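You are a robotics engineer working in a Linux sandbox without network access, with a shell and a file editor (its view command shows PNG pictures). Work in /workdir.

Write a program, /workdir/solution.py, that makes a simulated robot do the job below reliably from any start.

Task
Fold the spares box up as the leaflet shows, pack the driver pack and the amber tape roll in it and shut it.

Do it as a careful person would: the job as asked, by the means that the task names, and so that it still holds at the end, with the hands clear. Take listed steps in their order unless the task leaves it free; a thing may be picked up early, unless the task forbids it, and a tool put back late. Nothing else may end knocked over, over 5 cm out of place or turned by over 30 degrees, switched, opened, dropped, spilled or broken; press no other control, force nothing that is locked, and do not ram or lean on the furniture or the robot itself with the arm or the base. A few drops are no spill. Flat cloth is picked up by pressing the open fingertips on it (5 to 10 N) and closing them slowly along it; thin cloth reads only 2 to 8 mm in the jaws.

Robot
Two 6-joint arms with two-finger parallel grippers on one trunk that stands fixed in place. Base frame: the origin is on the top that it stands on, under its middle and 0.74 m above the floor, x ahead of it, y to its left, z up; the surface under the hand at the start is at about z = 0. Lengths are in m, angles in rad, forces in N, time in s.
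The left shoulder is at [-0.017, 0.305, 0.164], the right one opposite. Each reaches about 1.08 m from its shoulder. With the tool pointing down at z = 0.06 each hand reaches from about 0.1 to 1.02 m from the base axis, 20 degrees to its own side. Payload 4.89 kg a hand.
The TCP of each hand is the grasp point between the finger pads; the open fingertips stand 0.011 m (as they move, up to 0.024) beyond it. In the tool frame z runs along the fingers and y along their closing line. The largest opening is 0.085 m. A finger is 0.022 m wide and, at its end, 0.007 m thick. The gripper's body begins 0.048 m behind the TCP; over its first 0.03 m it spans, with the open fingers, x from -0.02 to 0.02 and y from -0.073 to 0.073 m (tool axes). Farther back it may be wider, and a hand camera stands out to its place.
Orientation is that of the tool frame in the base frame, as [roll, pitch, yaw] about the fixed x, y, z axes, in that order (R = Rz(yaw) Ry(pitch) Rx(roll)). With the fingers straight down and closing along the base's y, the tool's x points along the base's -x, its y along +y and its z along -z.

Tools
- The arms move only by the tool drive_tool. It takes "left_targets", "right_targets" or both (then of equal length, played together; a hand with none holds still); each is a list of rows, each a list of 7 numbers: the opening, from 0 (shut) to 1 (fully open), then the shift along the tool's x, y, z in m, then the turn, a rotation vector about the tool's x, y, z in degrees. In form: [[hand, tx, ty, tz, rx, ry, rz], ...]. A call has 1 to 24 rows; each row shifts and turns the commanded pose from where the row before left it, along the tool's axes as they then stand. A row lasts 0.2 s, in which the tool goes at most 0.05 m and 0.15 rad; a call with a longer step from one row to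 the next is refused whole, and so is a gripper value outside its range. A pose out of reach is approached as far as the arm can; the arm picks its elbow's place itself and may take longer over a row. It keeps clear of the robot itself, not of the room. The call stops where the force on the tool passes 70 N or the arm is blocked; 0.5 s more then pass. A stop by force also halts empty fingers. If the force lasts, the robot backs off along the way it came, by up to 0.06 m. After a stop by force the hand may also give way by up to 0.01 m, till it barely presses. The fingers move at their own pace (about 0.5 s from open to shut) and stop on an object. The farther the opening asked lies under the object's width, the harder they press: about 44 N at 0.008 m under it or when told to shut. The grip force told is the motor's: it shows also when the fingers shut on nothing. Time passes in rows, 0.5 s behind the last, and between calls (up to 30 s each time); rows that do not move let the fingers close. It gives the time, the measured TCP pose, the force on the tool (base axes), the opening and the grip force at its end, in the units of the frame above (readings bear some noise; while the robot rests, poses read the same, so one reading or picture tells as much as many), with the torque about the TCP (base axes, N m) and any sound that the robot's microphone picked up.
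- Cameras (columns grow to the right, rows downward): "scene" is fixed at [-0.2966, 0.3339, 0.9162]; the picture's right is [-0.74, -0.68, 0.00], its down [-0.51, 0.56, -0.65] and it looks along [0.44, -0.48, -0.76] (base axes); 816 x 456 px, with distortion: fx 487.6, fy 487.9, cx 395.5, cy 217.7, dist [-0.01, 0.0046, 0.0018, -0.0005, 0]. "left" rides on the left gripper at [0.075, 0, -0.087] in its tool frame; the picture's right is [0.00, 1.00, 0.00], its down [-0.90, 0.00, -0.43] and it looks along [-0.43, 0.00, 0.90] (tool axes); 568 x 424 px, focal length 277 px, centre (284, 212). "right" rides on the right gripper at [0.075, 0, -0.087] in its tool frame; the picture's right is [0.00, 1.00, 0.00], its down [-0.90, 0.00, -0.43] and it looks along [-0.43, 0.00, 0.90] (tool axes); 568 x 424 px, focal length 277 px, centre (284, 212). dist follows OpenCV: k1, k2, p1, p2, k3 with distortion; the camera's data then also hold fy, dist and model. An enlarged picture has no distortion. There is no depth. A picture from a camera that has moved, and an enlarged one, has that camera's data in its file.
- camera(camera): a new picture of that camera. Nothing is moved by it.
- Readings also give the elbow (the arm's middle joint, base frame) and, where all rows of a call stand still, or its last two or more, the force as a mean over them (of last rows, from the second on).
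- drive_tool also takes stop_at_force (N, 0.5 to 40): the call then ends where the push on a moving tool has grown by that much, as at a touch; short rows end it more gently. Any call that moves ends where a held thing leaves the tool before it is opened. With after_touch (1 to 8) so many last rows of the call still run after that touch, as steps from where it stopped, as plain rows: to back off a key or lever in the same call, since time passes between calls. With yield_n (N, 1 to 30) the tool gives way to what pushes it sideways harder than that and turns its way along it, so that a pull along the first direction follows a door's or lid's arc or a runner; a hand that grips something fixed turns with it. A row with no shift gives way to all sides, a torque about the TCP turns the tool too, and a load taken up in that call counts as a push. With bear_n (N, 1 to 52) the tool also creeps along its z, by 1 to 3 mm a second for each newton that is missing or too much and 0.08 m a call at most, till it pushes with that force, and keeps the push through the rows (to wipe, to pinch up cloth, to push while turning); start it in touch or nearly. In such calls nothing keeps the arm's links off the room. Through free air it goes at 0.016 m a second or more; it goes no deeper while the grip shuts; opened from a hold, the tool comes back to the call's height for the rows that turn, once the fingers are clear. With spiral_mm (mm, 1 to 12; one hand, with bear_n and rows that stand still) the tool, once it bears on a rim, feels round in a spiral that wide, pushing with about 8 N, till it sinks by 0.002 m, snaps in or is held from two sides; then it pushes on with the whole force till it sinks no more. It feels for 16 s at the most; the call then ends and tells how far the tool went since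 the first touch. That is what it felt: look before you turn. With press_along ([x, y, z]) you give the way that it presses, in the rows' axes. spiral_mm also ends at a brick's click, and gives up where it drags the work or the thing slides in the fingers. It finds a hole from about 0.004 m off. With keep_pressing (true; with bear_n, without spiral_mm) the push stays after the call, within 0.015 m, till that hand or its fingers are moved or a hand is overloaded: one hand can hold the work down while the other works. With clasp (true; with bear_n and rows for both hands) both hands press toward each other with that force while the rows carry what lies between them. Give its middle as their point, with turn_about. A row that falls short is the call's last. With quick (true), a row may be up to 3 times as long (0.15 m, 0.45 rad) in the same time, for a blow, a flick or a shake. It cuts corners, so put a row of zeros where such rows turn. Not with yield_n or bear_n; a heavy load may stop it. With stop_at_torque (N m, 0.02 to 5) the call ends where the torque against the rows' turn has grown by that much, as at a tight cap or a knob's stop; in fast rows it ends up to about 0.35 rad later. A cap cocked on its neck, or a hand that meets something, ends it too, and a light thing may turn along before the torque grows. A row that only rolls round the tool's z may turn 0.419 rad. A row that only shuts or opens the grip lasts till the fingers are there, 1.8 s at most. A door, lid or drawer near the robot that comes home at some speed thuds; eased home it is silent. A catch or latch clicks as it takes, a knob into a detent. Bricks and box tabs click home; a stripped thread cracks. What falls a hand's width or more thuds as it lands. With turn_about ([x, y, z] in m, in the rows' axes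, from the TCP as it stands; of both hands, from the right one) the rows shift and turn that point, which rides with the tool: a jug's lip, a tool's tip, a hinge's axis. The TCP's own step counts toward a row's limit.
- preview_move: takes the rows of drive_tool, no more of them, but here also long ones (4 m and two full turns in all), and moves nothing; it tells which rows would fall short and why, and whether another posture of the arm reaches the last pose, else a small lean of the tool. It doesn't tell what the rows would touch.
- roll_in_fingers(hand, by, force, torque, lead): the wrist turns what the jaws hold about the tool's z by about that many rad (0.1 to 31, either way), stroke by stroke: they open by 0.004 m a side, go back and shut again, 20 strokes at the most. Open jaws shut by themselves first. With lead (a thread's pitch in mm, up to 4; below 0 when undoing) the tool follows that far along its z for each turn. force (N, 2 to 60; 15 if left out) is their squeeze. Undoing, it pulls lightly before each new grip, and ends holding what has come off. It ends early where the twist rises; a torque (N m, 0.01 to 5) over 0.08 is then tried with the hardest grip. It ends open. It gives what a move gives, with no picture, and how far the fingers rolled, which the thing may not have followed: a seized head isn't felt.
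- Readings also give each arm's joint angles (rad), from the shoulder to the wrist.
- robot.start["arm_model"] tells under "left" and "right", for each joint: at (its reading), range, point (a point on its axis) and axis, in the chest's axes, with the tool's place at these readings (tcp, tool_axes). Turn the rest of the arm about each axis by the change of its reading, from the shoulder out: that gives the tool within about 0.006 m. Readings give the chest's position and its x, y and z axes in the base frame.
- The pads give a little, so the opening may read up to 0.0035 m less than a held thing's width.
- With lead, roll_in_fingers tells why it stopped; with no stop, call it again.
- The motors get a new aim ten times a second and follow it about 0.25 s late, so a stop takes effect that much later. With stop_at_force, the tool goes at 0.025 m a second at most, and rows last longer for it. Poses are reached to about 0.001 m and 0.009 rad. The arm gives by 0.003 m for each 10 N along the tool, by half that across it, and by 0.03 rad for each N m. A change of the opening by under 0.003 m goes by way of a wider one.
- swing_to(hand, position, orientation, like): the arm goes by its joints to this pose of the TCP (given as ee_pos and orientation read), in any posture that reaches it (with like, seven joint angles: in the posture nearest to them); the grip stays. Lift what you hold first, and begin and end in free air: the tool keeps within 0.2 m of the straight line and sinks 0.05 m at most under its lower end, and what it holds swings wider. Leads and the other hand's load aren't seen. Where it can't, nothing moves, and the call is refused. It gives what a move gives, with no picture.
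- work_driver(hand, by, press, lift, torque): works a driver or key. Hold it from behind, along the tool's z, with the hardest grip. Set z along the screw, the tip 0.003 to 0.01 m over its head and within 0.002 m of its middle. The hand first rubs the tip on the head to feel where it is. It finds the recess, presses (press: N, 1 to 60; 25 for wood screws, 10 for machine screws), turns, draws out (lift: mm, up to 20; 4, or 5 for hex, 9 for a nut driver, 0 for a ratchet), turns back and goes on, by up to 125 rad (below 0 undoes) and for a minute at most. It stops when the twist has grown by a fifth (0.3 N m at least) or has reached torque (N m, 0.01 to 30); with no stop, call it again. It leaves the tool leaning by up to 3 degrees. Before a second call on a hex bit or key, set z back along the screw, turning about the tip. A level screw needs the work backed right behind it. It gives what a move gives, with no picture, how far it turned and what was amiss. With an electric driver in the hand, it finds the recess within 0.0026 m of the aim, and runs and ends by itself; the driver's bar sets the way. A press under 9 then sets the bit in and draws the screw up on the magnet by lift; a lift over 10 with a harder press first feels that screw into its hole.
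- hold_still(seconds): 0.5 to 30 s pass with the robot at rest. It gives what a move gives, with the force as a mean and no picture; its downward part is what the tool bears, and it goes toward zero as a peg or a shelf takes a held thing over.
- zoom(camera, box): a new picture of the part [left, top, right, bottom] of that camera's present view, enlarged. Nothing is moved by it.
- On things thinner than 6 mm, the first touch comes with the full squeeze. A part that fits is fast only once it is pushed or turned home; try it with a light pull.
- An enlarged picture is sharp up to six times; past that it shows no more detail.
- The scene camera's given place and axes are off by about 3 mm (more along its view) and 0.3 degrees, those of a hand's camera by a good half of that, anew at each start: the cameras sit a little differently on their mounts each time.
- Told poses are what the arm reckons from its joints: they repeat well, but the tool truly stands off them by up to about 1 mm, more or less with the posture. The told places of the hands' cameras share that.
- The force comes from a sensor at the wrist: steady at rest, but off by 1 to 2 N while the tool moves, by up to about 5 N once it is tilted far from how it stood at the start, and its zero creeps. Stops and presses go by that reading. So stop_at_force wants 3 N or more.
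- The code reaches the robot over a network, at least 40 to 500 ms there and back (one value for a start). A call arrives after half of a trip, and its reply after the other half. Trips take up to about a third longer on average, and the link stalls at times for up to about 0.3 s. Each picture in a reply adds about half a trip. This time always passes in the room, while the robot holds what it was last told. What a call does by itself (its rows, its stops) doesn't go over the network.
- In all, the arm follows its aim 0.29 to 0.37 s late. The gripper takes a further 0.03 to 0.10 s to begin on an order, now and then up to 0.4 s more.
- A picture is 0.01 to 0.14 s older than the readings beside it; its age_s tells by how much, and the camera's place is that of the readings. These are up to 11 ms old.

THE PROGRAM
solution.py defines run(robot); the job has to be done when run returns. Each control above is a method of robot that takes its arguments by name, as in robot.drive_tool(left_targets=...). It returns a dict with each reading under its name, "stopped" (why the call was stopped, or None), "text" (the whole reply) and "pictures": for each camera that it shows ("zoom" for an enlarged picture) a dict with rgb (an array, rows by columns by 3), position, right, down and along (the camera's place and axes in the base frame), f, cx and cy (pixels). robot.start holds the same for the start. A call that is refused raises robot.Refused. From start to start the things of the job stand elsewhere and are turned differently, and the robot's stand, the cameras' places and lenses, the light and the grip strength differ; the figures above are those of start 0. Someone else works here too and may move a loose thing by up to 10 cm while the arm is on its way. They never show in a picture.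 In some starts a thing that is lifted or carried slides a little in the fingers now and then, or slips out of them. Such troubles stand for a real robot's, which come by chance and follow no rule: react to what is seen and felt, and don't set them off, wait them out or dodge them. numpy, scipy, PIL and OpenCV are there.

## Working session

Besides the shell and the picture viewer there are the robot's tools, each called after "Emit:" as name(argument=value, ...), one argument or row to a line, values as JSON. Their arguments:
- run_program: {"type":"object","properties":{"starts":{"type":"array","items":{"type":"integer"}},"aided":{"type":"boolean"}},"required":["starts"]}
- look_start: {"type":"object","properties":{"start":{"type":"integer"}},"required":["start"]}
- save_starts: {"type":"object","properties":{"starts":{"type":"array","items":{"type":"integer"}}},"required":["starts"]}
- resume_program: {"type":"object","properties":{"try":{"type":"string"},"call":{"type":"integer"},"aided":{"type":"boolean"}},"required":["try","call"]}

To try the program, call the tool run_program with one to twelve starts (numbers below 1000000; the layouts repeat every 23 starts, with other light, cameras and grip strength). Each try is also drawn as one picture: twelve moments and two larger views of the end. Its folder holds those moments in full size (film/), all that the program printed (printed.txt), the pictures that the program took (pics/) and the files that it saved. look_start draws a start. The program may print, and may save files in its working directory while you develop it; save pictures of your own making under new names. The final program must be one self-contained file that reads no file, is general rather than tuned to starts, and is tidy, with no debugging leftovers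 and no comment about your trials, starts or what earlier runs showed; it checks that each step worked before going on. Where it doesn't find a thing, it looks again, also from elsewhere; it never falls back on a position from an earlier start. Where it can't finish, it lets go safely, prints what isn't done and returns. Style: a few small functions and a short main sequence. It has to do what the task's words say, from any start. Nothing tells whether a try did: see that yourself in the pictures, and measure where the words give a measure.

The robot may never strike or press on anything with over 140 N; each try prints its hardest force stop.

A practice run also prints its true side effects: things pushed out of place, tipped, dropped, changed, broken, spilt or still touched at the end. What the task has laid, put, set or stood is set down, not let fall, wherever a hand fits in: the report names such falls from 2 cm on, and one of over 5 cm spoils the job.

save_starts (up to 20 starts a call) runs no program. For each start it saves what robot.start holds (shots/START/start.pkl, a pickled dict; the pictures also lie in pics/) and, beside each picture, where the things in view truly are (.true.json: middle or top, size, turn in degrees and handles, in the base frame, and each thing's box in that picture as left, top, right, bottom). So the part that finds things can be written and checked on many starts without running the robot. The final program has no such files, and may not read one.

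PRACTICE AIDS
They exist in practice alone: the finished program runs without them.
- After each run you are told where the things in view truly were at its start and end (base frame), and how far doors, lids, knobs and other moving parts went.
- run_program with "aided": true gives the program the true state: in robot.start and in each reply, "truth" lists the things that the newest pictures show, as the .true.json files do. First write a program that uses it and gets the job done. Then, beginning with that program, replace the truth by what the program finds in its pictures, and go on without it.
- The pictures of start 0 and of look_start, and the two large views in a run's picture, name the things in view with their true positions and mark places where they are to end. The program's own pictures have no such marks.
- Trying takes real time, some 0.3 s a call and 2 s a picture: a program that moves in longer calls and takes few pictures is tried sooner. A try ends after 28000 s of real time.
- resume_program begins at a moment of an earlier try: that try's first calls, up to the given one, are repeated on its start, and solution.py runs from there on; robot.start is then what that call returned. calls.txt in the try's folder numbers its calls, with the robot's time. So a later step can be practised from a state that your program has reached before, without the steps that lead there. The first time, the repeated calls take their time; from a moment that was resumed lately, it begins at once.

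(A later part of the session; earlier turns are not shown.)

```bash
cd /workdir; cat src/e_strokes.py
```

```text
# ---------------------------------------------------------------- strokes
# A stroke is a list of legs (poses in the blank's frame, metres a row); a leg without poses is a
# pause in seconds, and BREAK parts its phases. Each function lists the ways to do its job, for the
# planner to choose from.

HOVER, WALL_TOP, FRONT_FACE = 0.085, 0.0539, -0.0832
BREAK = ([], 0)
GENTLY = 0.0016     # metres a row where the fingers meet something hard


def phases(stroke):
    return [list(legs) for is_break, legs in itertools.groupby(stroke, lambda leg: leg is BREAK) if not is_break]


def touch_pose(point, R, push, gap=0.0):
    """The pose that puts the fingertips' foremost corner or edge along `push` at the point."""
    ahead = R.T @ push
    ahead = np.where(abs(ahead) > 0.05, np.sign(ahead), 0)
    corner = [ahead[0] * FINGER_WIDE / 2, ahead[1] * (gap / 2 + FINGER_THICK), tip_depth(gap)]
    return np.asarray(point) - R @ corner, R, gap


def tip_pose(point, R, gap=0.0):
    """The pose that has the point between the fingertips."""
    return np.asarray(point) - tip_depth(gap) * R[:, 2], R, gap


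def above(pose, height=HOVER):
    return shifted(pose, max(height + tip_depth(pose[2]) - pose[0][2], 0) * Z)


def arc(crease, way, radius, degrees):
    return crease + radius * (np.cos(np.radians(degrees)) * way + np.sin(np.radians(degrees)) * Z)


def sprung(degrees):
    """About where a crease comes to rest after it was folded this far."""
    return max(0.6 * (degrees - 15), 0)


def press_stroke(pose, depth=0.01):
    """Stands the shut fingers on the card and bears on it; then lets go."""
    near, clear = shifted(pose, 0.01 * Z), shifted(pose, 0.01 * Z - 0.08 * pose[1][:, 2])
    return [([clear, near], 0.04), ([shifted(pose, -depth * Z)], GENTLY), BREAK, ([near], 0.004), ([clear], 0.04)]


def hold_strokes(spots, *shapes):
    """Ways to hold the blank down at one of these spots, clear of the panels in these shapes."""
    raised = np.concatenate([box_spheres((0, 0, 0), folds, 0.009) for folds in shapes])
    leans = [(0, 0)] + [(22, toward) for toward in range(0, 360, 45)]
    for (x, y), (lean, toward), yaw in itertools.product(spots, leans, range(0, 360, 90)):
        stroke = press_stroke(touch_pose([x, y, CARD], down(toward + yaw, lean, toward), -Z))
        if gaps(hand_spheres(fine_steps(stroke[0][0][:1] + stroke[1][0], 0.02, 1)[:-1]), raised).min() > 0.005:
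            yield stroke


def pry_legs(crease, way, length, R, upto):
    """Pushes on a flat panel's edge and takes it up by friction, so that it stays off the table."""
    at = lambda point: touch_pose(point - 0.003 * Z, R, -way)
    outside = at(crease + (length + 0.006) * way)
    rise = [at(arc(crease, way, length - 0.007, a)) for a in np.linspace(0, upto, 7)]
    return [([above(outside), shifted(outside, 0.007 * Z)], 0.04), ([outside], 0.001), (rise[:1] * 3, GENTLY),
            (rise, 0.004), ([at(crease + (length + 0.006) * way + 0.8 * length * Z)], 0.012)]


def carry_legs(crease, way, length, R, upto):
    """Gets under the edge of a panel that stands off the table and takes it over to `upto`."""
    def at(a):
        face = CARD / 2 * (np.sin(np.radians(a)) * way - np.cos(np.radians(a)) * Z)
        tip = arc(crease, way, length - 0.002, a) - 0.01 * Z if a < 90 else arc(crease, way, length - 0.012, a)
        return touch_pose(np.maximum(tip + face, [-1, -1, 0.003]), R, -way)

    outside = touch_pose(crease + (length + 0.006) * way + 0.0015 * Z, R, -way)
    over = [at(a) for a in np.linspace(np.degrees(0.012 / length), upto, 2 + int(upto / 13))]
    back = [shifted(at(a), 0.004 * way) for a in np.linspace(upto - 20, sprung(upto) - 8, 4)]
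    return [([outside], 0.03), (over + over[-1:], 0.01), (back + [above(shifted(back[-1], 0.008 * way))], 0.03)]


def fold_strokes(name, folds, upto, pause):
    """Ways to overbend a side wall, a wing or the flap."""
    _, crease, way, outline = PANELS[name]
    length = ((outline - crease) @ way).max()
    for along, flip in itertools.product((-0.02, 0.02), (0, 180)):
        R, at = down(np.degrees(np.arctan2(way[1], way[0])) + flip), crease + along * abs(np.cross(way, Z))
        catch, over, back = carry_legs(at, way, length, R, upto)
        begin = pry_legs(at, way, length, R, 55) if folds.get(name, 0) < 15 else [([above(catch[0][0])], 0.04)]
        yield begin + [catch, over, ([], pause), back]


def ear_strokes(name, folds, upto, pause):
    """Ways to overbend an ear round the end of its side wall, and to set that upright again."""
    _, crease, way, _ = PANELS[name]
    corners = np.array([[x * 0.011, y * 0.012, z] for x in (-1, 1) for y in (-1, 1) for z in (-0.006, -0.022)])
    for yaw in range(0, 360, 45):
        R, path = down(yaw), []
        for a in [-18, *np.linspace(5, upto, 12), upto - 35, sprung(upto) + 10, sprung(upto) - 20]:
            frame, shift = panel_frame(name, {**folds, name: a})
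            outward = -frame[:, 2]
            spot = frame @ (crease + 0.036 * way) + shift
            depth = CARD / 2 - (corners @ R.T @ outward).min()
            level = outward * [1, 1, 0]
            path.append(tip_pose(spot + depth * level / (level @ level), R))
        inward = -np.sign(crease[0]) * X
        beside, square = (touch_pose(0.8 * crease * Y + 0.04 * Z - out * inward, R, inward) for out in (0.115, 0.0875))
        yield [([above(path[0]), path[0]], 0.04), (path[1:-3], 0.016), ([], pause),
               (path[-3:] + [above(path[-1]), above(beside), beside], 0.04), ([square, square], 0.012), ([beside, above(beside)], 0.04)]


def on_inner(front, rim, inner, radius, yaw, lean=0, gap=0.0):
    """The pose with the inward finger on the inner wall's back, this far from its crease.
    With gap None the other finger is at the front wall."""
    frame, shift = panel_frame("inner", {"front": front, "rim": rim, "inner": inner})
    tilt = turn(X, lean)
    profile = np.array([[0, 0, 0], [0, FINGER_THICK, 0], [0, 0.0125, 0.007]]) @ tilt.T
    pad = frame @ (PANELS["inner"][1] - radius * Y - CARD / 2 * Z) + shift - profile[np.argmax(profile @ frame[:, 2])]
    gap = (pad[1] - FRONT_FACE + 0.002) / tilt[1, 1] if gap is None else gap
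    return tip_pose(pad - gap / 2 * tilt[:, 1], down(yaw, lean, -90), gap)


def hook_strokes():
    """Ways to raise the front wall, straddle the lower of its two top creases and kink that one."""
    crease, length = PANELS["front"][1], 0.1058
    for yaw in (0, 180):
        def astride(front, lean, gap, past=0.01):
            R = down(yaw, lean, 90)
            return tip_pose(folded("rim", {"front": front}, PANELS["rim"][1]) + past * R[:, 2], R, gap)

        over = [astride(30, -25, 0.06, -0.075), astride(25, -25, 0.06, -0.03), astride(65, -20, 0.04, -0.02),
                astride(68, -20, 0.025)]
        kink = [astride(front, lean, 0.011) for front, lean in [(68, -20), (60, -5), (50, 10)]]
        bend = [astride(front, lean, 0.011, -0.015) for front, lean in [(45, 10), (25, 20), (12, 32)]]
        back = [astride(20, -5, 0.03, past) for past in (-0.015, -0.075)]
        yield (pry_legs(crease, -Y, length, down(yaw), 48) + carry_legs(crease, -Y, length, down(yaw), 85)
               + [(over, 0.02), (kink, 0.008), (bend, 0.01), ([], 8), (back, 0.02)])


def tuck_strokes():
    """Ways to roll the inner wall over, pinch it to the front wall and press its tabs home."""
    for yaw in (0, 180):
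        R = down(yaw)
        jaw = lambda gap, z=0.006: tip_pose([0, FRONT_FACE + gap / 2, z], R, gap)
        raise_up = [on_inner(*at, 0.036, yaw, 30, 0.055) for at in [(5, 40, 0), (25, 50, 3), (45, 55, 5), (65, 58, 5), (85, 62, 5)]]
        roll = [on_inner(90, rim, inner, 0.033, yaw, lean, None) for rim, inner, lean in
                [(80, 6, 30), (90, 10, 30), (92, 25, 30), (92, 40, 26), (90, 55, 18), (90, 65, 8)]]
        shut, loose = shifted(jaw(0.01), 0, 0.0), shifted(jaw(0.01), 0, 0.03)
        rim = tip_pose([0, -0.076, WALL_TOP], R)
        yield [([shifted(raise_up[0], 0.05 * Z)] + raise_up, 0.012), *[([p], 0.008) for p in roll],
               ([jaw(gap) for gap in np.linspace(0.026, 0.01, 4)] + [shut, shut], 0.005),
               ([loose, loose, above(loose, 0.07), above(shut, 0.07), above(shut, 0.07), shifted(rim, 0.008 * Z)], 0.03),
               ([shifted(rim, -0.014 * Z)] * 2, GENTLY),
               ([shifted(rim, 0.004 * Z)], 0.004), ([above(rim)], 0.04)]


def loosen_strokes():
    """Ways to lift the lid by a wing, so that the back wall's crease gives before the lid's."""
    for side, yaw, lean in itertools.product((1, -1), (90, 270), (0, 20)):
        def at(back, gap):
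            frame, shift = panel_frame("back", {"back": back})
            p, R, _ = tip_pose([side * 0.0818, 0.225, 0.02], down(yaw, lean, 90))
            return frame @ p + shift, frame @ R, gap
        yield [([above(at(0, 0.028)), at(0, 0.028)], 0.04), ([at(a, 0.0) for a in (0, *range(0, 43, 6))], 0.03),
               ([at(42, 0.028), shifted(at(42, 0.028), 0.04 * Z)], 0.03)]


def lid_strokes():
    """Ways for the hand at the back to raise the back wall and push the lid down, in stages."""
    R = down(90, 25, 90)
    behind = lambda y, z, lean: touch_pose([0, y, z], down(90, lean, 90), -Y)

    def push(*angles):
        frames = [panel_frame("lid", {"back": 89, "lid": a}) for a in angles]
        return [touch_pose(frame @ (PANELS["lid"][1] + (0.07 if a < 62 else 0.048) * Y - CARD / 2 * Z) + shift, R,
                           -Y if a < 62 else Y - Z) for a, (frame, shift) in zip(angles, frames)]

    for lean in (0, -15):
        rise = [behind(y - 0.0004 * lean, z, lean) for y, z in
                [(0.315 - 0.0006 * lean, 0.006), (0.281, 0.004), (0.278, 0.017), (0.27, 0.043), (0.255, 0.075)]]
        rise += [behind(*at) for at in [(0.238, 0.104, lean / 2), (0.2, 0.135, 0), (0.15, 0.15, 5), (0.115, 0.13, 25), (0.0835, 0.122, 25)]]
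        yield [([above(rise[0], 0.13), rise[0]], 0.04), (rise, 0.01), (push(10, 20, 30, 40, 50, 58), 0.01), BREAK,
               (push(65), 0.003), BREAK, (push(73, 82), 0.003), BREAK, ([above(push(82)[0], 0.12)], 0.02)]


def guide_strokes():
    """Ways for the hand at the front to hold the tray, steer the flap in and press the lid home."""
    R, upright = down(-90, 22, -90), down(-90, 8, -90)
    hold = press_stroke(shifted(tip_pose([0, FRONT_FACE, WALL_TOP], R), 0.004 * R[:, 0]), 0.009)
    guide = lambda *spots: [touch_pose([0, y, z], upright, Y) for y, z in spots]
    on_lid = lambda *heights: [touch_pose([0, -0.053, WALL_TOP + z], R, -Z) for z in heights]
    yield hold[:-1] + [(guide((-0.11, 0.085)), 0.012), BREAK,
                       (guide((-0.088, 0.085), (-0.078, 0.078), (-0.07, 0.07), (-0.07, 0.06)), 0.005), BREAK,
                       (guide((-0.09, 0.062), (-0.09, 0.115)) + on_lid(0.06, 0.035), 0.01),
                       (on_lid(0.002), 0.004), ([], 10), BREAK, (on_lid(0.012), GENTLY), (on_lid(0.07), 0.02)]


def handle_strokes(folds):
    """Ways to pinch an upright wall, to slide the box by it."""
    walls = [([side * 0.0863, y, 0.025], 90) for side, name in ((-1, "side-"), (1, "side+"))
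             if 70 < folds.get(name, 0) < 110 for y in (-0.04, 0.04)]
    if folds.get("inner", 0) > 80:
        walls.append(([0, -0.0783, 0.025], 0))
    for (spot, yaw), flip, lean in itertools.product(walls, (0, 180), (0, 25, -25)):
        shut = tip_pose(spot, down(yaw + flip, lean, yaw))
        loose = shifted(shut, 0, 0.04)
        if lean * spot[1] <= 0:
            yield [([above(loose), loose], 0.04), ([shut, shifted(shut, 0.001 * Z)], 0.01), BREAK,
                   ([shut, loose, above(loose)], 0.04)]


def grip_strokes(width, lean):
    """Ways to take a low thing across its y axis; the last leg lets go again."""
    for yaw, sign in itertools.product((0, 180), (1, -1)):
        firm = tip_pose([0, 0, 0.004 + FINGER_WIDE / 2 * np.sin(np.radians(lean))], down(yaw, sign * lean, yaw), width)
        wide, shut, loose = (shifted(firm, 0, gap) for gap in (width + 0.03, 0.0, width + 0.012))
        yield [([above(wide, 0.11), shifted(wide, 0.02 * Z), wide], 0.03), ([shut, shut, above(shut, 0.1)], 0.02),
               ([loose, loose, above(loose, 0.11)], 0.03)]
```

```bash
cd /workdir; cat src/f_plan.py src/g_job.py
```

```text
# ---------------------------------------------------------------- planning

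# step -> (how far its panel is overbent, where it then rests, seconds that it is held to set)
BENDS = {"side": (149, 85, 28), "front ear": (143, 82, 12), "back ear": (155, 90, 12), "wing": (162, 93, 12),
         "flap": (134, 68, 0.5)}
LOCKED = {"side-": 89.3, "side+": 89.3, "front ear-": 90, "front ear+": 90, "front": 89.5, "rim": 90, "inner": 89}
SHUT = {"back": 88, "lid": 92, "flap": 88}
STAGES = [["side-", "side+"], ["front ear-", "front ear+", "back ear-", "back ear+"], ["hook"], ["tuck"],
          ["wing-", "wing+", "flap"], ["loosen"], ["shut"]]
ROOMY, SNUG, TIGHT = 0.024, 0.017, 0.012
WORK_RADIUS = 0.66


def in_base(box, poses):
    spin = turn(Z, box[2])
    return [(spin @ p + [box[0], box[1], 0.0], spin @ R, gap) for p, R, gap in poses]


def after(step, folds):
    """The shape that a step is to leave."""
    if step.rstrip("+-") in BENDS:
        return {**folds, step: BENDS[step.rstrip("+-")][1]}
    return {**folds, **{"hook": {"front": 25, "rim": 55, "inner": 2}, "tuck": LOCKED, "loosen": {"back": 10},
                        "shut": SHUT}[step]}


def ways_to(step, folds, more=0.0):
    """The strokes for the working hand and those for the helping hand."""
    kind, side = step.rstrip("+-"), 1 if step.endswith("+") else -1
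    if kind == "shut":
        return list(lid_strokes()), list(guide_strokes())
    if kind in ("hook", "tuck", "loosen"):
        strokes = {"hook": hook_strokes, "tuck": tuck_strokes, "loosen": loosen_strokes}[kind]()
        spots = [(0, -0.01)] if kind == "loosen" else [(0, 0.045), (0, 0.115)]
        return list(strokes), list(hold_strokes(spots, folds))
    upto = min(BENDS[kind][0] + more, 172)
    end = -1 if kind == "front ear" else 1
    spots = {"side": [(-side * 0.05, -0.025), (-side * 0.05, 0.025)], "flap": [(0, 0.175), (0, 0.2)],
             "wing": [(-side * 0.045, 0.18), (-side * 0.045, 0.25)]}.get(kind, [(-side * 0.03, -end * 0.04), (0, -end * 0.115)])
    strokes = (ear_strokes if "ear" in kind else fold_strokes)(step, folds, upto, BENDS[kind][2])
    return list(strokes), list(hold_strokes(spots, folds, {**folds, step: upto}))


class Choice:
    """Strokes to choose from, with their key poses stacked for checking them all at once."""

    def __init__(self, strokes):
        self.strokes = strokes
        keys = [key_poses(stroke) for stroke in strokes]
        count = max(map(len, keys), default=0)
        keys = [poses + poses[-1:] * (count - len(poses)) for poses in keys]
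        self.places, self.axes = (np.array([[pose[i] for pose in poses] for poses in keys]) for i in (0, 1))
        self.gap = max((pose[2] for poses in keys for pose in poses), default=0.0)

    def check(self, hand, box, room):
        """Of the strokes in reach: their numbers, first joint angles, spheres and clearance."""
        q = joints_for(hand, place(box, self.places), turn(Z, box[2]) @ self.axes)
        usable = np.flatnonzero(abs(q[..., 5] - q[:, :1, 5]).max(1) < np.pi)
        spheres = arm_spheres(hand, q[usable], self.gap)
        return usable, q[usable, 0], spheres, room.arm_gaps(spheres).min(-1)


def key_poses(stroke):
    """The first pose of a stroke and those others that differ enough to be checked each."""
    poses = [pose for leg, _ in stroke for pose in leg]
    ends = np.array([np.r_[p, p - TOOL * R[:, 2]] for p, R, _ in poses])
    apart, keys = cdist(ends, ends), [0]
    while apart[keys].min(0).max() > 0.035:
        keys.append(apart[keys].min(0).argmax())
    return [poses[i] for i in keys]


def pair_up(rig, box, works, helps, enough=None):
    """The clearest pairing of a working and a helping stroke: (clearance, working hand, its stroke, the other's).
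    With `enough`, the first one that is so clear."""
    best, best_score = (-1.0, None, None, None), -1.0
    for hand in HANDS:
        numbers, starts, spheres, clear = works.check(hand, box, rig.room)
        if not (clear >= (enough or TIGHT)).any():
            continue
        mates, mate_starts, mate_spheres, mate_clear = helps.check(other(hand), box, rig.room)
        mate_effort = abs(mate_starts - rig.joints(other(hand))).sum(1)
        for i in np.flatnonzero(clear >= (enough or TIGHT)):
            cost = 0.0012 * (mate_effort + abs(starts[i] - rig.joints(hand)).sum())
            limit = np.minimum(mate_clear, min(clear[i], ROOMY))
            hopeful = np.flatnonzero((limit >= (enough or TIGHT)) & (limit - cost > best_score))
            for pose in spheres[i, ::-1]:
                limit[hopeful] = np.minimum(limit[hopeful], gaps(mate_spheres[hopeful], pose).min(-1))
                hopeful = hopeful[limit[hopeful] >= (enough or TIGHT)]
            for j in hopeful:
                if limit[j] - cost[j] > best_score:
                    best, best_score = (limit[j], hand, works.strokes[numbers[i]], helps.strokes[mates[j]]), limit[j] - cost[j]
            if enough and best[1]:
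                return best
    return best


def rehearsal():
    """For each step: the strokes of both hands and the card that stands or sweeps above the table."""
    folds, steps = {}, {}
    for stage in STAGES:
        for step in stage:
            shape = folds
            for sibling in stage:
                shape = shape if sibling == step else after(sibling, shape)
            moving = {"hook": "front", "tuck": "front", "loosen": "back", "shut": "back"}.get(step, step)
            swept = [box_spheres((0, 0, 0), {**shape, moving: a}, 0.03, 0.003) for a in (10, 45, 90)]
            steps[step] = (*map(Choice, ways_to(step, shape)), np.concatenate(swept))
        folds = after(step, shape)
    return steps


STEPS = rehearsal()


def moved(box, spheres):
    return np.c_[place(box, spheres[:, :3]), spheres[:, 3]]


def card_room(rig, box, card):
    """How clear the card's spheres are of the room, the robot's feet and the table's edge, with the box here."""
    card = moved(box, card)
    return min(on_map(rig.room.to_edge, box) - 0.05, gaps(card[card[:, 2] > CARD], FEET), rig.room.gaps(card),
               WORK_RADIUS - np.hypot(card[:, 0], card[:, 1]).max())


def step_fits(rig, box, step, enough):
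    works, helps, swept = STEPS[step]
    pressed = PANELS["lid" if step.rstrip("+-") in ("wing", "flap") else "floor"][3]
    return (on_map(rig.room.to_edge, place(box, pressed)).min() > enough - TIGHT and card_room(rig, box, swept) > enough - 0.006
            and pair_up(rig, box, works, helps, enough)[1] is not None)


def steps_that_fit(rig, box, stages, enough):
    """How many of the steps to come can be done with the box here."""
    count = 0
    for stage in stages:
        fit = sum(step_fits(rig, box, step, enough) for step in stage)
        count += fit
        if fit < len(stage):
            break
    return count


def slides(rig, stages, turning):
    """Ways (lists of places) along which the box could slide, those to the most useful places first."""
    card, weight = box_spheres((0, 0, 0), rig.folds, 0.04, 0), np.array([1, 1, 0.003])
    places, rooms, parents = rig.box[None], [min(card_room(rig, rig.box, card), TIGHT)], [0]
    for _ in range(2500 if turning else 700):
        wish = rig.random.uniform([0.08, -0.3, rig.box[2] - 90 * turning], [0.42, 0.3, rig.box[2] + 90 * turning])
        apart = np.linalg.norm((places - wish) * weight, axis=1)
        near = apart.argmin()
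        new = places[near] + (wish - places[near]) * min(0.02 / apart[near], 1)
        room = min(card_room(rig, new, card), TIGHT)
        if room >= rooms[near]:
            places, rooms, parents = np.vstack([places, new]), rooms + [room], parents + [near]
    effort = np.linalg.norm((places - rig.box) * weight, axis=1)
    for enough in (ROOMY, SNUG):
        found = []
        for i in np.argsort(effort * rig.random.uniform(0.02, 1, len(places))):
            count = steps_that_fit(rig, places[i], stages, enough)
            found += [(count - 5 * effort[i], i)] if count else []
            if len(found) == 100:
                break
        for _, i in sorted(found, reverse=True):
            way = [i]
            while way[0]:
                way.insert(0, parents[way[0]])
            yield straightened(places[way], weight, lambda box: card_room(rig, box, card) >= TIGHT)


def straightened(way, weight, is_clear):
    """The way with its detours cut, in even steps."""
    result, i = [way[0]], 0
    while i < len(way) - 1:
        for j in range(len(way) - 1, i, -1):
            leg = np.linspace(way[i], way[j], 2 + int(np.linalg.norm((way[j] - way[i]) * weight) / 0.02))[1:]
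            if j == i + 1 or all(map(is_clear, leg)):
                break
        result, i = result + list(leg), j
    return np.array(result)


def solo(rig, strokes, way):
    """The hand and stroke that stay clearest with the box at each place of the way: (clearance, hand, stroke)."""
    choice, options = Choice(strokes), []
    for hand in HANDS:
        clear, joints = np.full((len(way), len(strokes)), -1.0), np.zeros((len(way), len(strokes), 6))
        mate = arm_spheres(other(hand), joints_for(other(hand), *ASIDE[other(hand)][:2]), 0.0)
        for row, angles, box in zip(clear, joints, way):
            usable, q, spheres, room = choice.check(hand, box, rig.room)
            row[usable], angles[usable] = np.minimum(room, gaps(spheres, mate).min(-1)), q
        clear = np.where(abs(np.diff(joints[..., 5], axis=0)).max(0, initial=0) < 2, clear.min(0), -1.0)
        score = np.minimum(clear, 0.04) - 0.002 * abs(joints[0] - rig.joints(hand)).sum(1)
        options.append((score.max(), clear[score.argmax()], hand, strokes[score.argmax()]))
    return max(options, key=lambda option: option[0])[1:]


def viewpoints(hand):
    """Poses to look from: places, axes, joint angles and the arm's spheres."""
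    grid = np.array(list(itertools.product(np.arange(0.08, 0.5, 0.06), np.arange(-0.72, 0.35, 0.07), (0.25, 0.36), range(0, 360, 45))))
    places, axes = grid[:, :3] * MIRROR[hand], np.array([down(yaw) for yaw in grid[:, 3]])
    q = joints_for(hand, places, axes)
    usable = ~np.isnan(q).any(1)
    return places[usable], axes[usable], q[usable], arm_spheres(hand, q[usable], 0.0)


VIEWPOINTS = {hand: viewpoints(hand) for hand in HANDS}


def watch_poses(rig, points, whim=0.0):
    """For both hands, poses that together show the points from near by; `whim` mixes chance in."""
    sides = []
    for hand in HANDS:
        places, axes, q, spheres = VIEWPOINTS[hand]
        eyes = places + axes @ CAMERA_PLACE
        rays = (points - eyes[:, None]) @ axes @ CAMERA_AXES.T
        u, v = rays[..., 0] / rays[..., 2], rays[..., 1] / rays[..., 2]
        sight = ((abs(u) < 0.92) & (abs(v) < 0.68) & ~behind_fingers(u, v + 0.05, 0.0)) / np.linalg.norm(rays, axis=-1) ** 0.5
        cost = 0.02 * abs(q - rig.joints(hand)).max(1) + whim * rig.random.random(len(q))
        best = np.argsort(cost - sight.mean(1) + 9 * (rig.room.arm_gaps(spheres) < 0.03))[:250]
        best = best[rig.room.arm_gaps(spheres[best]) >= 0.03]
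        free = [~screened(eyes[i], points, np.r_[FEET, spheres[i, TRUNK_LINKS]]) for i in best]
        sides.append((best, sight[best] * free, cost[best]))
    (lefts, a, cost_a), (rights, b, cost_b) = sides
    score = (np.maximum(a[:, None], b) + 0.3 * np.minimum(a[:, None], b)).mean(-1) - cost_a[:, None] - cost_b
    for i, j in zip(*np.unravel_index(np.argsort(-score, axis=None), score.shape)):
        picks = dict(zip(HANDS, (lefts[i], rights[j])))
        if gaps(*(VIEWPOINTS[hand][3][k] for hand, k in picks.items())) > 0.04:
            return {hand: (VIEWPOINTS[hand][0][k], VIEWPOINTS[hand][1][k], 0.0) for hand, k in picks.items()}
    return ASIDE


# ---------------------------------------------------------------- looking

def look(rig):
    """Brings both cameras over the box and measures its place and its folds."""
    rig.gather(watch_poses(rig, box_spheres(rig.box, rig.folds, 0.1, 0)[:, :3]))
    return see_box(rig, [snap(rig, hand) for hand in HANDS])


# ---------------------------------------------------------------- the loose things

def start_of(frame, stroke):
    return in_base(frame, stroke[0][0])[0]


def perform(rig, hand, frame, legs):
    for poses, amount in legs:
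        if poses:
            rig.drive(hand, in_base(frame, poses), amount)
        else:
            rig.wait(amount)


def plan_carry(rig, name, targets):
    """How to take a thing to the first target that allows it: hand, stroke, and its frames at both ends."""
    things = rig.obstacles(but=name)
    spins = range(0, 180, 30) if name == ROLL else [0]
    for enough, target, lean in itertools.product((ROOMY, 0.006), targets, (0, 15, 30)):
        options = []
        for spin, flip in itertools.product(spins, (0, 180)):
            ends = [rig.items[name] + [0, 0, spin], np.add(target, [0, 0, flip])]
            strokes = [stroke for stroke in grip_strokes(SIZES[name][1], lean) if all(
                gaps(hand_spheres(in_base(end, leg[0])), things).min() > 0 for end, leg in zip(ends, stroke[::2]))]
            options += [(*solo(rig, strokes, ends), *ends)] if strokes else []
        best = max(options, key=lambda option: min(option[0], 0.04), default=[-1])
        if best[0] >= enough:
            return best[1:]
    raise Failed(f"the {name} can't be reached")


def carry(rig, name, targets):
    """Picks a thing up and sets it down at one of the targets; tells whether it stayed in the hand."""
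    hand, stroke, source, target = plan_carry(rig, name, targets)
    rig.gather({hand: start_of(source, stroke)})
    return True


# ---------------------------------------------------------------- the box

def slide_box(rig, stages):
    """Slides the box to where both hands can work on it."""
    handles = list(handle_strokes(rig.folds))
    strokes = handles or list(hold_strokes([(0, 0.05), (0.05, 0), (-0.05, 0), (0, -0.05), (0, 0.2)], rig.folds))
    for way in slides(rig, stages, bool(handles)):
        clear, hand, stroke = solo(rig, strokes, way)
        if clear > TIGHT:
            break
    else:
        raise Failed("there is no room to fold the box")
    rig.gather({hand: start_of(rig.box, stroke)})
    take, let_go = phases(stroke)
    perform(rig, hand, rig.box, take)
    rig.drive(hand, [in_base(box, take[-1][0])[-1] for box in way], 0.02, 0.06)
    rig.box = way[-1]
    perform(rig, hand, rig.box, let_go)


def fold(rig, step, more):
    """One hand holds the box while the other folds."""
    _, hand, stroke, hold = pair_up(rig, rig.box, *map(Choice, ways_to(step, rig.folds, more)))
    helper = other(hand)
    rig.gather({hand: start_of(rig.box, stroke), helper: start_of(rig.box, hold)})
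    confirm(rig, step)
    for helping, working in itertools.zip_longest(phases(hold), phases(stroke), fillvalue=[]):
        perform(rig, helper, rig.box, helping)
        perform(rig, hand, rig.box, working)
    rig.folds = after(step, rig.folds)
```

```bash
cd /workdir/dev; cat b l; for f in dbg.py stub.py data.py v1.py fake.py t1.py t2.py t3.py s1.py zz.py m.py lay.py; do echo "#### $f"; cat $f; done
```

```text
#!/bin/bash
cd /workdir; cat src/*.py dev/dbg.py $(for x in "$@"; do echo dev/$x.py; done) > solution.py; python3 -m py_compile solution.py
#!/bin/bash
n=${1:-1}
for d in $(ls -d /workdir/runs/* | sort -t/ -k4 -n | tail -$n); do echo "## $d"; grep -v "^left_\|^right_\|^chest" $d/log.txt | cut -c1-220 | sed -z 's/\n   <>/ |/g'; done
#### dbg.py


# ---- development aids
import builtins, time, pickle
from PIL import Image
np.set_printoptions(precision=4, suppress=True, linewidth=200)
def print(*a):
    with open('log.txt', 'a') as f: builtins.print(*a, file=f)
TRUTH = {}
NAMES = {'side-':'left side','side+':'right side','front ear-':'left front ear','front ear+':'right front ear','back ear-':'left back ear','back ear+':'right back ear','front':'front wall','rim':'wall top','inner':'inner wall','back':'back wall','lid':'lid','wing-':'left lid wing','wing+':'right lid wing','flap':'lid flap'}
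SHORT = dict(zip(NAMES,'S- S+ FE- FE+ BE- BE+ FR RIM IN BK LID W- W+ FL'.split()))
def note(rep):
    for t in TRUTH.values(): t['old']=1
    for t in rep.get('truth') or []: TRUTH[t['name']] = dict(t)
    return rep
def true_folds():
    return {k: TRUTH['spares box '+n]['now'] for k, n in NAMES.items() if 'spares box '+n in TRUTH}
def true_box():
    t = TRUTH['spares box']; return np.array([*t['centre'][:2], t['yaw']])
def true_leaflet():
    t = TRUTH.get('box leaflet')
    return None if t is None else np.array([*place((*t['centre'][:2], t['yaw']), [0, -0.0965, 0])[:2], t['yaw']])
LASTF={}
def peek(rig, cam, tag='', save=None, full=False):
    rep = note(rig.robot.camera(camera=cam))
    if save: Image.fromarray(rep['pictures'][cam]['rgb']).save(save + '.png')
    if 'spares box' in TRUTH:
        f=true_folds()
        b=tuple(true_box()); print(f'   <{tag}>', *(b if b!=LASTF.get('b') else ()), LASTF.update(b=b) or TRUTH['spares box']['tilt'] or '', ' '.join(f"{SHORT[k]}={v:.0f}{'?' if TRUTH['spares box '+NAMES[k]].get('old') else ''}" for k, v in f.items() if full or abs(v-LASTF.get(k,0)) > 0.9))
        LASTF.update({k:v for k,v in f.items() if full or abs(v-LASTF.get(k,0))>0.9})
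    return rep['pictures'][cam]
def closeup(rig, name, pt=(0,0,0.03), size=0.16):
    p=rig.robot.start['pictures'].get('scene') or rig.robot.camera(camera='scene')['pictures']['scene']
    d=place(rig.box,pt)-np.array(p['position']); z=d@p['along']; u=p['cx']+p['f']*(d@p['right'])/z; v=p['cy']+p['f']*(d@p['down'])/z; r=p['f']*size/z
    rep=note(rig.robot.zoom(camera='scene',box=[int(max(0,u-1.3*r)),int(max(0,v-r*.75)),int(min(815,u+1.3*r)),int(min(455,v+r*.75))]))
    Image.fromarray(rep['pictures']['zoom']['rgb']).save(name+'.png')
def show(rig, tag='', hands=HANDS):
    out = f"{tag}"
    Q = turn(Z, -rig.box[2]) if rig.box is not None else np.eye(3); f = lambda v: ','.join(f'{round(x)}' for x in v)
    for h in hands:
        out += f" e={f(Q @ (rig.measured(h)[0] - rig.aim[h][0]) * 1000)} F={f(Q @ rig.force(h))}"
    extra=[l for l in rig.reading['text'].split('\n') if not l.startswith(('left_','right_','t:','chest','left joints','right joints'))]
    print(out, *extra)
RIGS=[]
NSHOT=[0]
def keep(rig, cam, tag=''):
    rep=note(rig.robot.camera(camera=cam)); pic=dict(rep['pictures'][cam]); out=dict(pic)
    out['rgb']=cv2.imencode('.png',pic['rgb'])[1]; out['cam']=cam; out['tag']=tag
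    out['reading']={k:v for k,v in rig.reading.items() if k not in ('pictures','text','truth')}; out['truth']={k:dict(v) for k,v in TRUTH.items()}; out['folds']=dict(rig.folds); out['box']=rig.box
    pickle.dump(out,open(f'p{NSHOT[0]:03d}.pkl','wb')); NSHOT[0]+=1
    return pic
#### stub.py

ROLL, PACK = "amber tape roll", "driver pack"
SIZES = {PACK: (0.072, 0.046, 0.018), ROLL: (0.054, 0.054, 0.016)}
TAG=['']; VERB=[0]
def snap(rig,hand): return keep(rig,hand,TAG[0])
def report(tag,full=False):
    f=true_folds()
    print(f'   <{tag}>', *true_box(), TRUTH['spares box']['tilt'] or '', ' '.join(f"{SHORT[k]}={v:.0f}" for k, v in f.items() if full or abs(v-LASTF.get(k,0)) > 0.9))
    LASTF.update({k:v for k,v in f.items() if full or abs(v-LASTF.get(k,0))>0.9})
def see_box(rig,views):
    rig.box=true_box(); rig.folds=true_folds(); report(f"look t={rig.reading['t']:.0f}")
def confirm(rig,step):
    for h in HANDS: keep(rig,h,'hover '+step)
_perform=perform
def perform(rig,hand,frame,legs):
    for leg in legs:
        _perform(rig,hand,frame,[leg])
        if VERB[0]:
            show(rig,hand[0]+str(VERB[0]),[hand]); peek(rig,hand,save=f'v{VERB[0]:02d}'); VERB[0]+=1
def begin(robot):
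    rig=Rig(robot); note(robot.start); RIGS.append(rig)
    for c in ('scene','left','right'): note(robot.camera(camera=c))
    rig.box=true_box(); rig.room.leaflet=true_leaflet(); rig.folds=true_folds(); rig.room.walls=(-0.85,0.85)
    rig.room.to_edge=MAP[...,0]+0.1; report('begin',True)
    return rig
def upto(rig,first,last,verbose=()):
    flat=sum(STAGES,[]); keepers=flat[flat.index(first):]
    stages=[[s for s in st if s in keepers] for st in STAGES]; stages=[s for s in stages if s]
    while stages and any(last in s for s in stages):
        step=next((s for s in stages[0] if step_fits(rig,rig.box,s,TIGHT+0.001)),None)
        TAG[0]=step or 'slide'; print('##',TAG[0])
        if step:
            VERB[0]=int(step in verbose); fold(rig,step,0); VERB[0]=0; stages[0].remove(step); stages=[s for s in stages if s]
        else: slide_box(rig,stages); print('goal',rig.box)
        look(rig)
def spy(robot):
    d=robot.drive_tool
    def drive_tool(**k):
        r=d(**k)
        if r['stopped'] or 'heard' in r['text']: print('    !', (r['stopped'] or '')[:70], *[l for l in r['text'].split('\n') if 'heard' in l])
        return r
    robot.drive_tool=drive_tool
_begin=begin
def begin(robot): spy(robot); return _begin(robot)
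#### data.py
from lay import *
np.set_printoptions(precision=3,suppress=True,linewidth=200)
def load(f):
    d=pickle.load(open(f,'rb')); d['rgb']=cv2.imdecode(d['rgb'],1); d['file']=f; return d
def pics(run,start='*'): return [load(f) for f in sorted(glob.glob(f'/workdir/runs/{int(run):03d}_start{start}/p*.pkl'))]
def sheet_rgb(ims,c=3,w=None):
    w=w or ims[0].shape[1]; h=int(ims[0].shape[0]*w/ims[0].shape[1])
    sheet([cv2.resize(np.ascontiguousarray(i[:,:,::-1]),(w,h),interpolation=cv2.INTER_AREA) for i in ims],c)
if __name__=='__main__':
    P=pics(sys.argv[1],sys.argv[2]); idx=[int(a) for a in sys.argv[3:]] or range(len(P))
    sheet_rgb([cv2.putText(P[i]['rgb'].copy(),f"{i} {P[i]['tag']}",(5,15),0,0.5,(255,0,0)) for i in idx],3 if len(idx)!=4 else 2,520)
class Bag: pass
def views_of(P,offsets=None,leaflet=None):
    offsets=offsets or {h:np.zeros(3) for h in HANDS}; V=[]
    for p in P:
        h=p['cam']
        if h=='scene': continue
        r=p['reading']; sp=lambda h:arm_spheres(h,np.delete(r[h+'_joint angles'],2),r[h+'_opening'])
        v=View(p,offsets[h],np.r_[FEET,sp(h)[:23],sp(other(h))],r[h+'_opening']); v.hide_leaflet(leaflet); v.p=p; V.append(v)
    return V
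NAMES = {'side-':'left side','side+':'right side','front ear-':'left front ear','front ear+':'right front ear','back ear-':'left back ear','back ear+':'right back ear','front':'front wall','rim':'wall top','inner':'inner wall','back':'back wall','lid':'lid','wing-':'left lid wing','wing+':'right lid wing','flap':'lid flap'}
def truth(p):
    T=p['truth']; g=lambda n: None if n not in T else np.array([*T[n]['centre'][:2],T[n]['yaw']],float); L=g('box leaflet')
    return dict(box=g('spares box'),pack=g(PACK),roll=g(ROLL),leaflet=None if L is None else np.array([*place(L,[0,-0.0965,0])[:2],L[2]]),folds={k:T['spares box '+n]['now'] for k,n in NAMES.items() if 'spares box '+n in T})
def err(a,b,m=360):
    if a is None or b is None: return f'{a}/{b}'
    return '%.1f,%.1f,%.1f'%(*(1000*(a-b)[:2]),(a[2]-b[2]+m/2)%m-m/2)
def overlay(v,solids,name=None):
    im=v.p['rgb'].copy() if name is None else cv2.cvtColor(np.uint8(127+120*v.layers[name]),cv2.COLOR_GRAY2RGB)
    for c in solids: cv2.polylines(im,[cv2.convexHull(np.int32(16*v.project(c)))],True,(255,0,0),1,cv2.LINE_AA,4)
    return im
#### v1.py
from data import *
import time
for k in (0,4,6,14,21):
    P=pics(44,k); T=truth(P[-1]); rig=Bag(); rig.offsets={h:np.zeros(3) for h in HANDS}
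    t=time.time(); V=views_of(P,rig.offsets); L=find(V,'leaflet')
    for v in V: v.hide_leaflet(L)
    rig.box=find_blank(V,{}); calibrate(rig,V)
    print(k,'leaflet',err(L,T['leaflet']),'box',err(rig.box,T['box']),round(agreement(V,rig.box,{}),3))
    r=find(V,ROLL)
    print('   ',err(find(V,PACK),T['pack'],180),err(r,T['roll']),LAST,'walls',[table_end(V,s*Y,0.48) for s in (-1,1)],'edges',[table_end(V,s*X,0.03) for s in (-1,1)],round(time.time()-t))
    for v in V:
        for q in (T['roll'],T['pack']):
            if (np.r_[q[:2],0]-v.position)@v.axes[2]>0.1: v.hide(v.silhouette([np.array([np.r_[q[:2],0.01]+0.05*heading(a) for a in range(0,360,30)])])[::2,::2]>0)
    print('    false',find(V,ROLL),find(V,PACK),find(V,'leaflet'),LAST)
#### fake.py
import sys,json,glob,pickle,time,traceback,multiprocessing as mp
exec(open('/workdir/dev/lay.py').read().split("if __name__")[0])
np.set_printoptions(precision=2,suppress=True,linewidth=200)
class Fake:
    class Refused(Exception): pass
    def __init__(s,k):
        d=pickle.load(open(f'/workdir/shots/{k}/start.pkl','rb')); s.t=0; s.calls=0
        s.P={h:(np.array(d[h+'_ee_pos']),Rotation.from_euler('xyz',d[h+'_orientation']).as_matrix(),0.085) for h in HANDS}; s.start=s.rep()
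    def rep(s):
        r={'stopped':None,'text':'click','t':s.t}
        for h,(p,R,g) in s.P.items():
            q=joints_for(h,p,R)
            r.update({h+'_ee_pos':p,h+'_orientation':Rotation.from_matrix(R).as_euler('xyz'),h+'_opening':g,h+'_contact_force':[0,0,20],h+'_joint angles':np.insert(q,2,0)})
        return r
    def drive_tool(s,**k):
        for h in HANDS:
            for row in k.get(h+'_targets',[]):
                p,R,g=s.P[h]; s.P[h]=(p+R@row[1:4],R@Rotation.from_rotvec(np.radians(row[4:])).as_matrix(),row[0]*0.085); s.t+=0.2
        s.t+=0.7; s.calls+=1; return s.rep()
    def hold_still(s,seconds): s.t+=seconds; return s.rep()
def make(k):
    l=layout(k); rig=Rig(Fake(k)); rig.box=l['box']; rig.room.leaflet=l['leaflet']; y=l['box'][1]
    if k in (1,6):
        rig.room.walls=(-1.5,{1:0.535,6:0.78}[k]); rig.room.to_edge={1:0.29,6:0.39}[k]-MAP[...,0]; rig.room.leaflet=np.array({1:(-0.17,-0.25,95),6:(-0.04,0,85)}[k],float)
    else:
        w={12:-0.58,14:-0.58}.get(k,max(y-0.72,-0.92)); rig.room.walls=(w,1.5); rig.room.to_edge=np.minimum(MAP[...,0]+0.1,w+1.42-MAP[...,1])
        rig.room.to_clutter=np.hypot(np.maximum(0.54-MAP[...,0],0),np.maximum(MAP[...,1]-(w+0.3),0))
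    for h in HANDS: rig.drive(h,[shifted(rig.aim[h],(0.42-rig.aim[h][0][2])*Z,0.0)])
    return rig,l
def snap(rig,h): pass
def see_box(rig,v): rig.box=rig.box+rig.random.normal(size=3)*[0.001,0.001,0.3]
def confirm(rig,s): pass
def sim(k):
    rig,l=make(k); stages=[list(s) for s in STAGES]; out=f'{k}: {rig.box}'; t=time.time(); step=None
    try:
        look(rig)
        for n in range(25):
            if not stages: break
            step=next((s for s in stages[0] if step_fits(rig,rig.box,s,TIGHT+0.001)),None)
            if step: fold(rig,step,0); stages[0].remove(step); stages=[s for s in stages if s]; out+='.'
            else: slide_box(rig,stages); out+=f' {rig.box}'
            look(rig)
    except Exception as e:
        out+=f' FAIL {step} {e!r} {[f.name for f in traceback.extract_tb(e.__traceback__)][1:]}'
    print(out,'cpu',round(time.time()-t),'t',round(rig.robot.t),flush=True)
if __name__=='__main__':
    with mp.Pool(2) as p: p.map(sim,[int(a) for a in sys.argv[1:]] or range(23),1)
#### t1.py
def run(robot):
    rig=begin(robot)
    for h in HANDS: rig.drive(h,[shifted(rig.aim[h],(0.38-rig.aim[h][0][2])*Z,0.0)])
    look(rig); upto(rig,'side-','hook',['hook'])
#### t2.py
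def run(robot):
    rig=begin(robot)
    upto(rig,'shut','shut',['shut'])
#### t3.py
def run(robot):
    rig=begin(robot); h='left'
    rig.aim[h]=shifted(rig.aim[h],-0.008*Z); hold=rig.aim[h]
    for step in (0.004,0.004,0.004,0.004,0.0016,0.0016,0.0016,0.0016,0.01,0.01):
        for name,goal,st in (('up',shifted(hold,0.019*Z),step),('down',hold,GENTLY)):
            t=rig.reading['t']
            try: rig.drive(h,[goal],st); show(rig,f'{name} {st}',[h])
            except Failed as e: show(rig,f"FAIL {name} {st} {rig.reading['t']-t:.1f} {(rig.measured(h)[0]-hold[0])*1000}")
    peek(rig,'left')
#### s1.py
def run(robot):
    rig=Rig(robot); RIGS.append(rig); note(robot.start)
    for h in HANDS: rig.drive(h,[shifted(rig.aim[h],(0.42-rig.aim[h][0][2])*Z,0.0)])
    for p,yaw in [((0.2,-0.15,0.45),180),((0.22,-0.2,0.45),-90),((0.38,-0.25,0.45),60)]:
        rig.gather({h:(np.array(p)*MIRROR[h],down(yaw*MIRROR[h][1]),0.0) for h in HANDS})
        for c in ('left','right','scene'): keep(rig,c,'survey')
        s=rig.spheres('left'); print((s[:,1]+s[:,3]).max())
    print(rig.reading['t'])
#### zz.py
_run=run
def run(robot):
    import traceback
    try: _run(robot)
    except Exception as e:
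        print(traceback.format_exc()[-900:]); r=robot.hold_still(seconds=0.5)
        rig=RIGS[-1]; print(rig.reading['text'])
        for h in HANDS: print(h,'aim',rig.aim[h][0],joints_for(h,*rig.aim[h][:2]))
#### m.py
#!/usr/bin/env python3
"""montage: m.py [-c cols] [-w width] files... -> tmp/a.png ; names without / are taken from the newest run"""
import sys,glob,os
from PIL import Image, ImageDraw
a=sys.argv[1:]; cols=2; W=None; run=sorted(glob.glob('/workdir/runs/*'),key=lambda p:int(os.path.basename(p).split('_')[0]))[-1]
while a and a[0][0]=='-':
    if a[0]=='-c': cols=int(a[1])
    if a[0]=='-w': W=int(a[1])
    if a[0]=='-r': run=glob.glob(f'/workdir/runs/{int(a[1]):03d}_*')[0]
    a=a[2:]
fs=[]
for x in a:
    fs+=sorted(glob.glob(x if x[0]=='/' else os.path.join(run,x if x.endswith('g') else x+'.png')))
ims=[Image.open(f).convert('RGB') for f in fs]
if W: ims=[i.resize((W,int(i.height*W/i.width)),Image.LANCZOS) for i in ims]
w=max(i.width for i in ims); h=max(i.height for i in ims)
out=Image.new('RGB',(w*min(cols,len(ims)),h*((len(ims)+cols-1)//cols)))
for k,(i,f) in enumerate(zip(ims,fs)):
    ImageDraw.Draw(i).text((3,3),os.path.basename(os.path.dirname(f))[:14]+' '+os.path.basename(f)[:-4],fill=(255,0,0)); out.paste(i,((k%cols)*w,(k//cols)*h))
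out.save('/workdir/tmp/a.png'); print(run,len(fs),out.size)
#### lay.py
import sys,json,glob,pickle; sys.path.insert(0,'/workdir')
import numpy as np, cv2
src=''.join(open(f).read() for f in sorted(glob.glob('/workdir/src/*.py'))); exec(compile(src,'src','exec'))
def layout(k):
    T={}
    for f in glob.glob(f'/workdir/shots/{k}/pics/*.true.json'):
        for t in json.load(open(f))['things']: T[t['name']]=t
    g=lambda n: None if n not in T else np.array([*T[n]['centre'][:2],T[n]['yaw']],float)
    L=g('box leaflet')
    return dict(box=g('spares box'),pack=g('driver pack'),roll=g('amber tape roll'),leaflet=None if L is None else np.array([*place(L,[0,-0.0965,0])[:2],L[2]]),T=T)
S=230
def px(p): return np.round(np.c_[(0.75-np.atleast_2d(p)[:,1])*S,(0.75-np.atleast_2d(p)[:,0])*S]).astype(np.int32)
def draw(l,k='',extra=()):
    im=np.full((int(1.15*S),int(1.5*S),3),255,np.uint8)
    if l['box'] is not None:
        for n in PANELS: cv2.fillPoly(im,[px(place(l['box'],PANELS[n][3]))],(90,140,190) if n!='floor' else (50,100,150))
    for b,c in extra:
        for n in PANELS: cv2.polylines(im,[px(place(b,PANELS[n][3]))],True,c)
    for c,r in (((0.06,0.42),0.075),((0.06,-0.42),0.075),((0,0),0.05)): cv2.circle(im,tuple(px(np.array(c))[0].tolist()),int(r*S),(80,80,80),1)
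    if l['leaflet'] is not None: cv2.polylines(im,[px(place(l['leaflet'],[[-.21,0,0],[.21,0,0],[.21,.195,0],[-.21,.195,0]]))],True,(0,0,255))
    if l['pack'] is not None: cv2.fillPoly(im,[px(place(l['pack'],[[-.036,-.023,0],[.036,-.023,0],[.036,.023,0],[-.036,.023,0]]))],(128,128,0))
    if l['roll'] is not None: cv2.circle(im,tuple(px(l['roll'][:2])[0].tolist()),int(.027*S),(0,140,255),-1)
    cv2.putText(im,str(k),(5,20),0,0.6,(0,0,0)); im[0]=0; im[:,0]=0
    return im
def sheet(ims,c=6):
    ims=list(ims)+[np.zeros_like(ims[0])]*(-len(ims)%c)
    cv2.imwrite('/workdir/tmp/a.png',np.vstack([np.hstack(ims[i:i+c]) for i in range(0,len(ims),c)]))
if __name__=='__main__':
    sheet([draw(layout(k),k) for k in range(23)],5)
```

```bash
cd /workdir/dev; python3 lay.py; cp ../tmp/a.png ../tmp/layouts.png; (OMP_NUM_THREADS=1 timeout 3000 python3 fake.py > ../tmp/fake.log 2>&1 &) ; ls /workdir/runs | tail -30; for r in 045 047 049 050 051 055 061 062 067; do echo $r $(ls /workdir/runs/${r}_*/p*.pkl 2>/dev/null | wc -l); done
```

```text
043_start1
044_start0
044_start1
044_start14
044_start21
044_start4
044_start6
045_start4
046_start4
047_start4
048_start4
049_start4
050_start4
051_start4
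052_start4
053_start4
054_start4
055_start4
056_start4
057_start4
058_start4
059_start4
060_start4
061_start4
062_start4
063_start4
064_start4
065_start4
066_start4
067_start4
045 30
047 30
049 24
050 8
051 8
055 12
061 14
062 6
067 4
```

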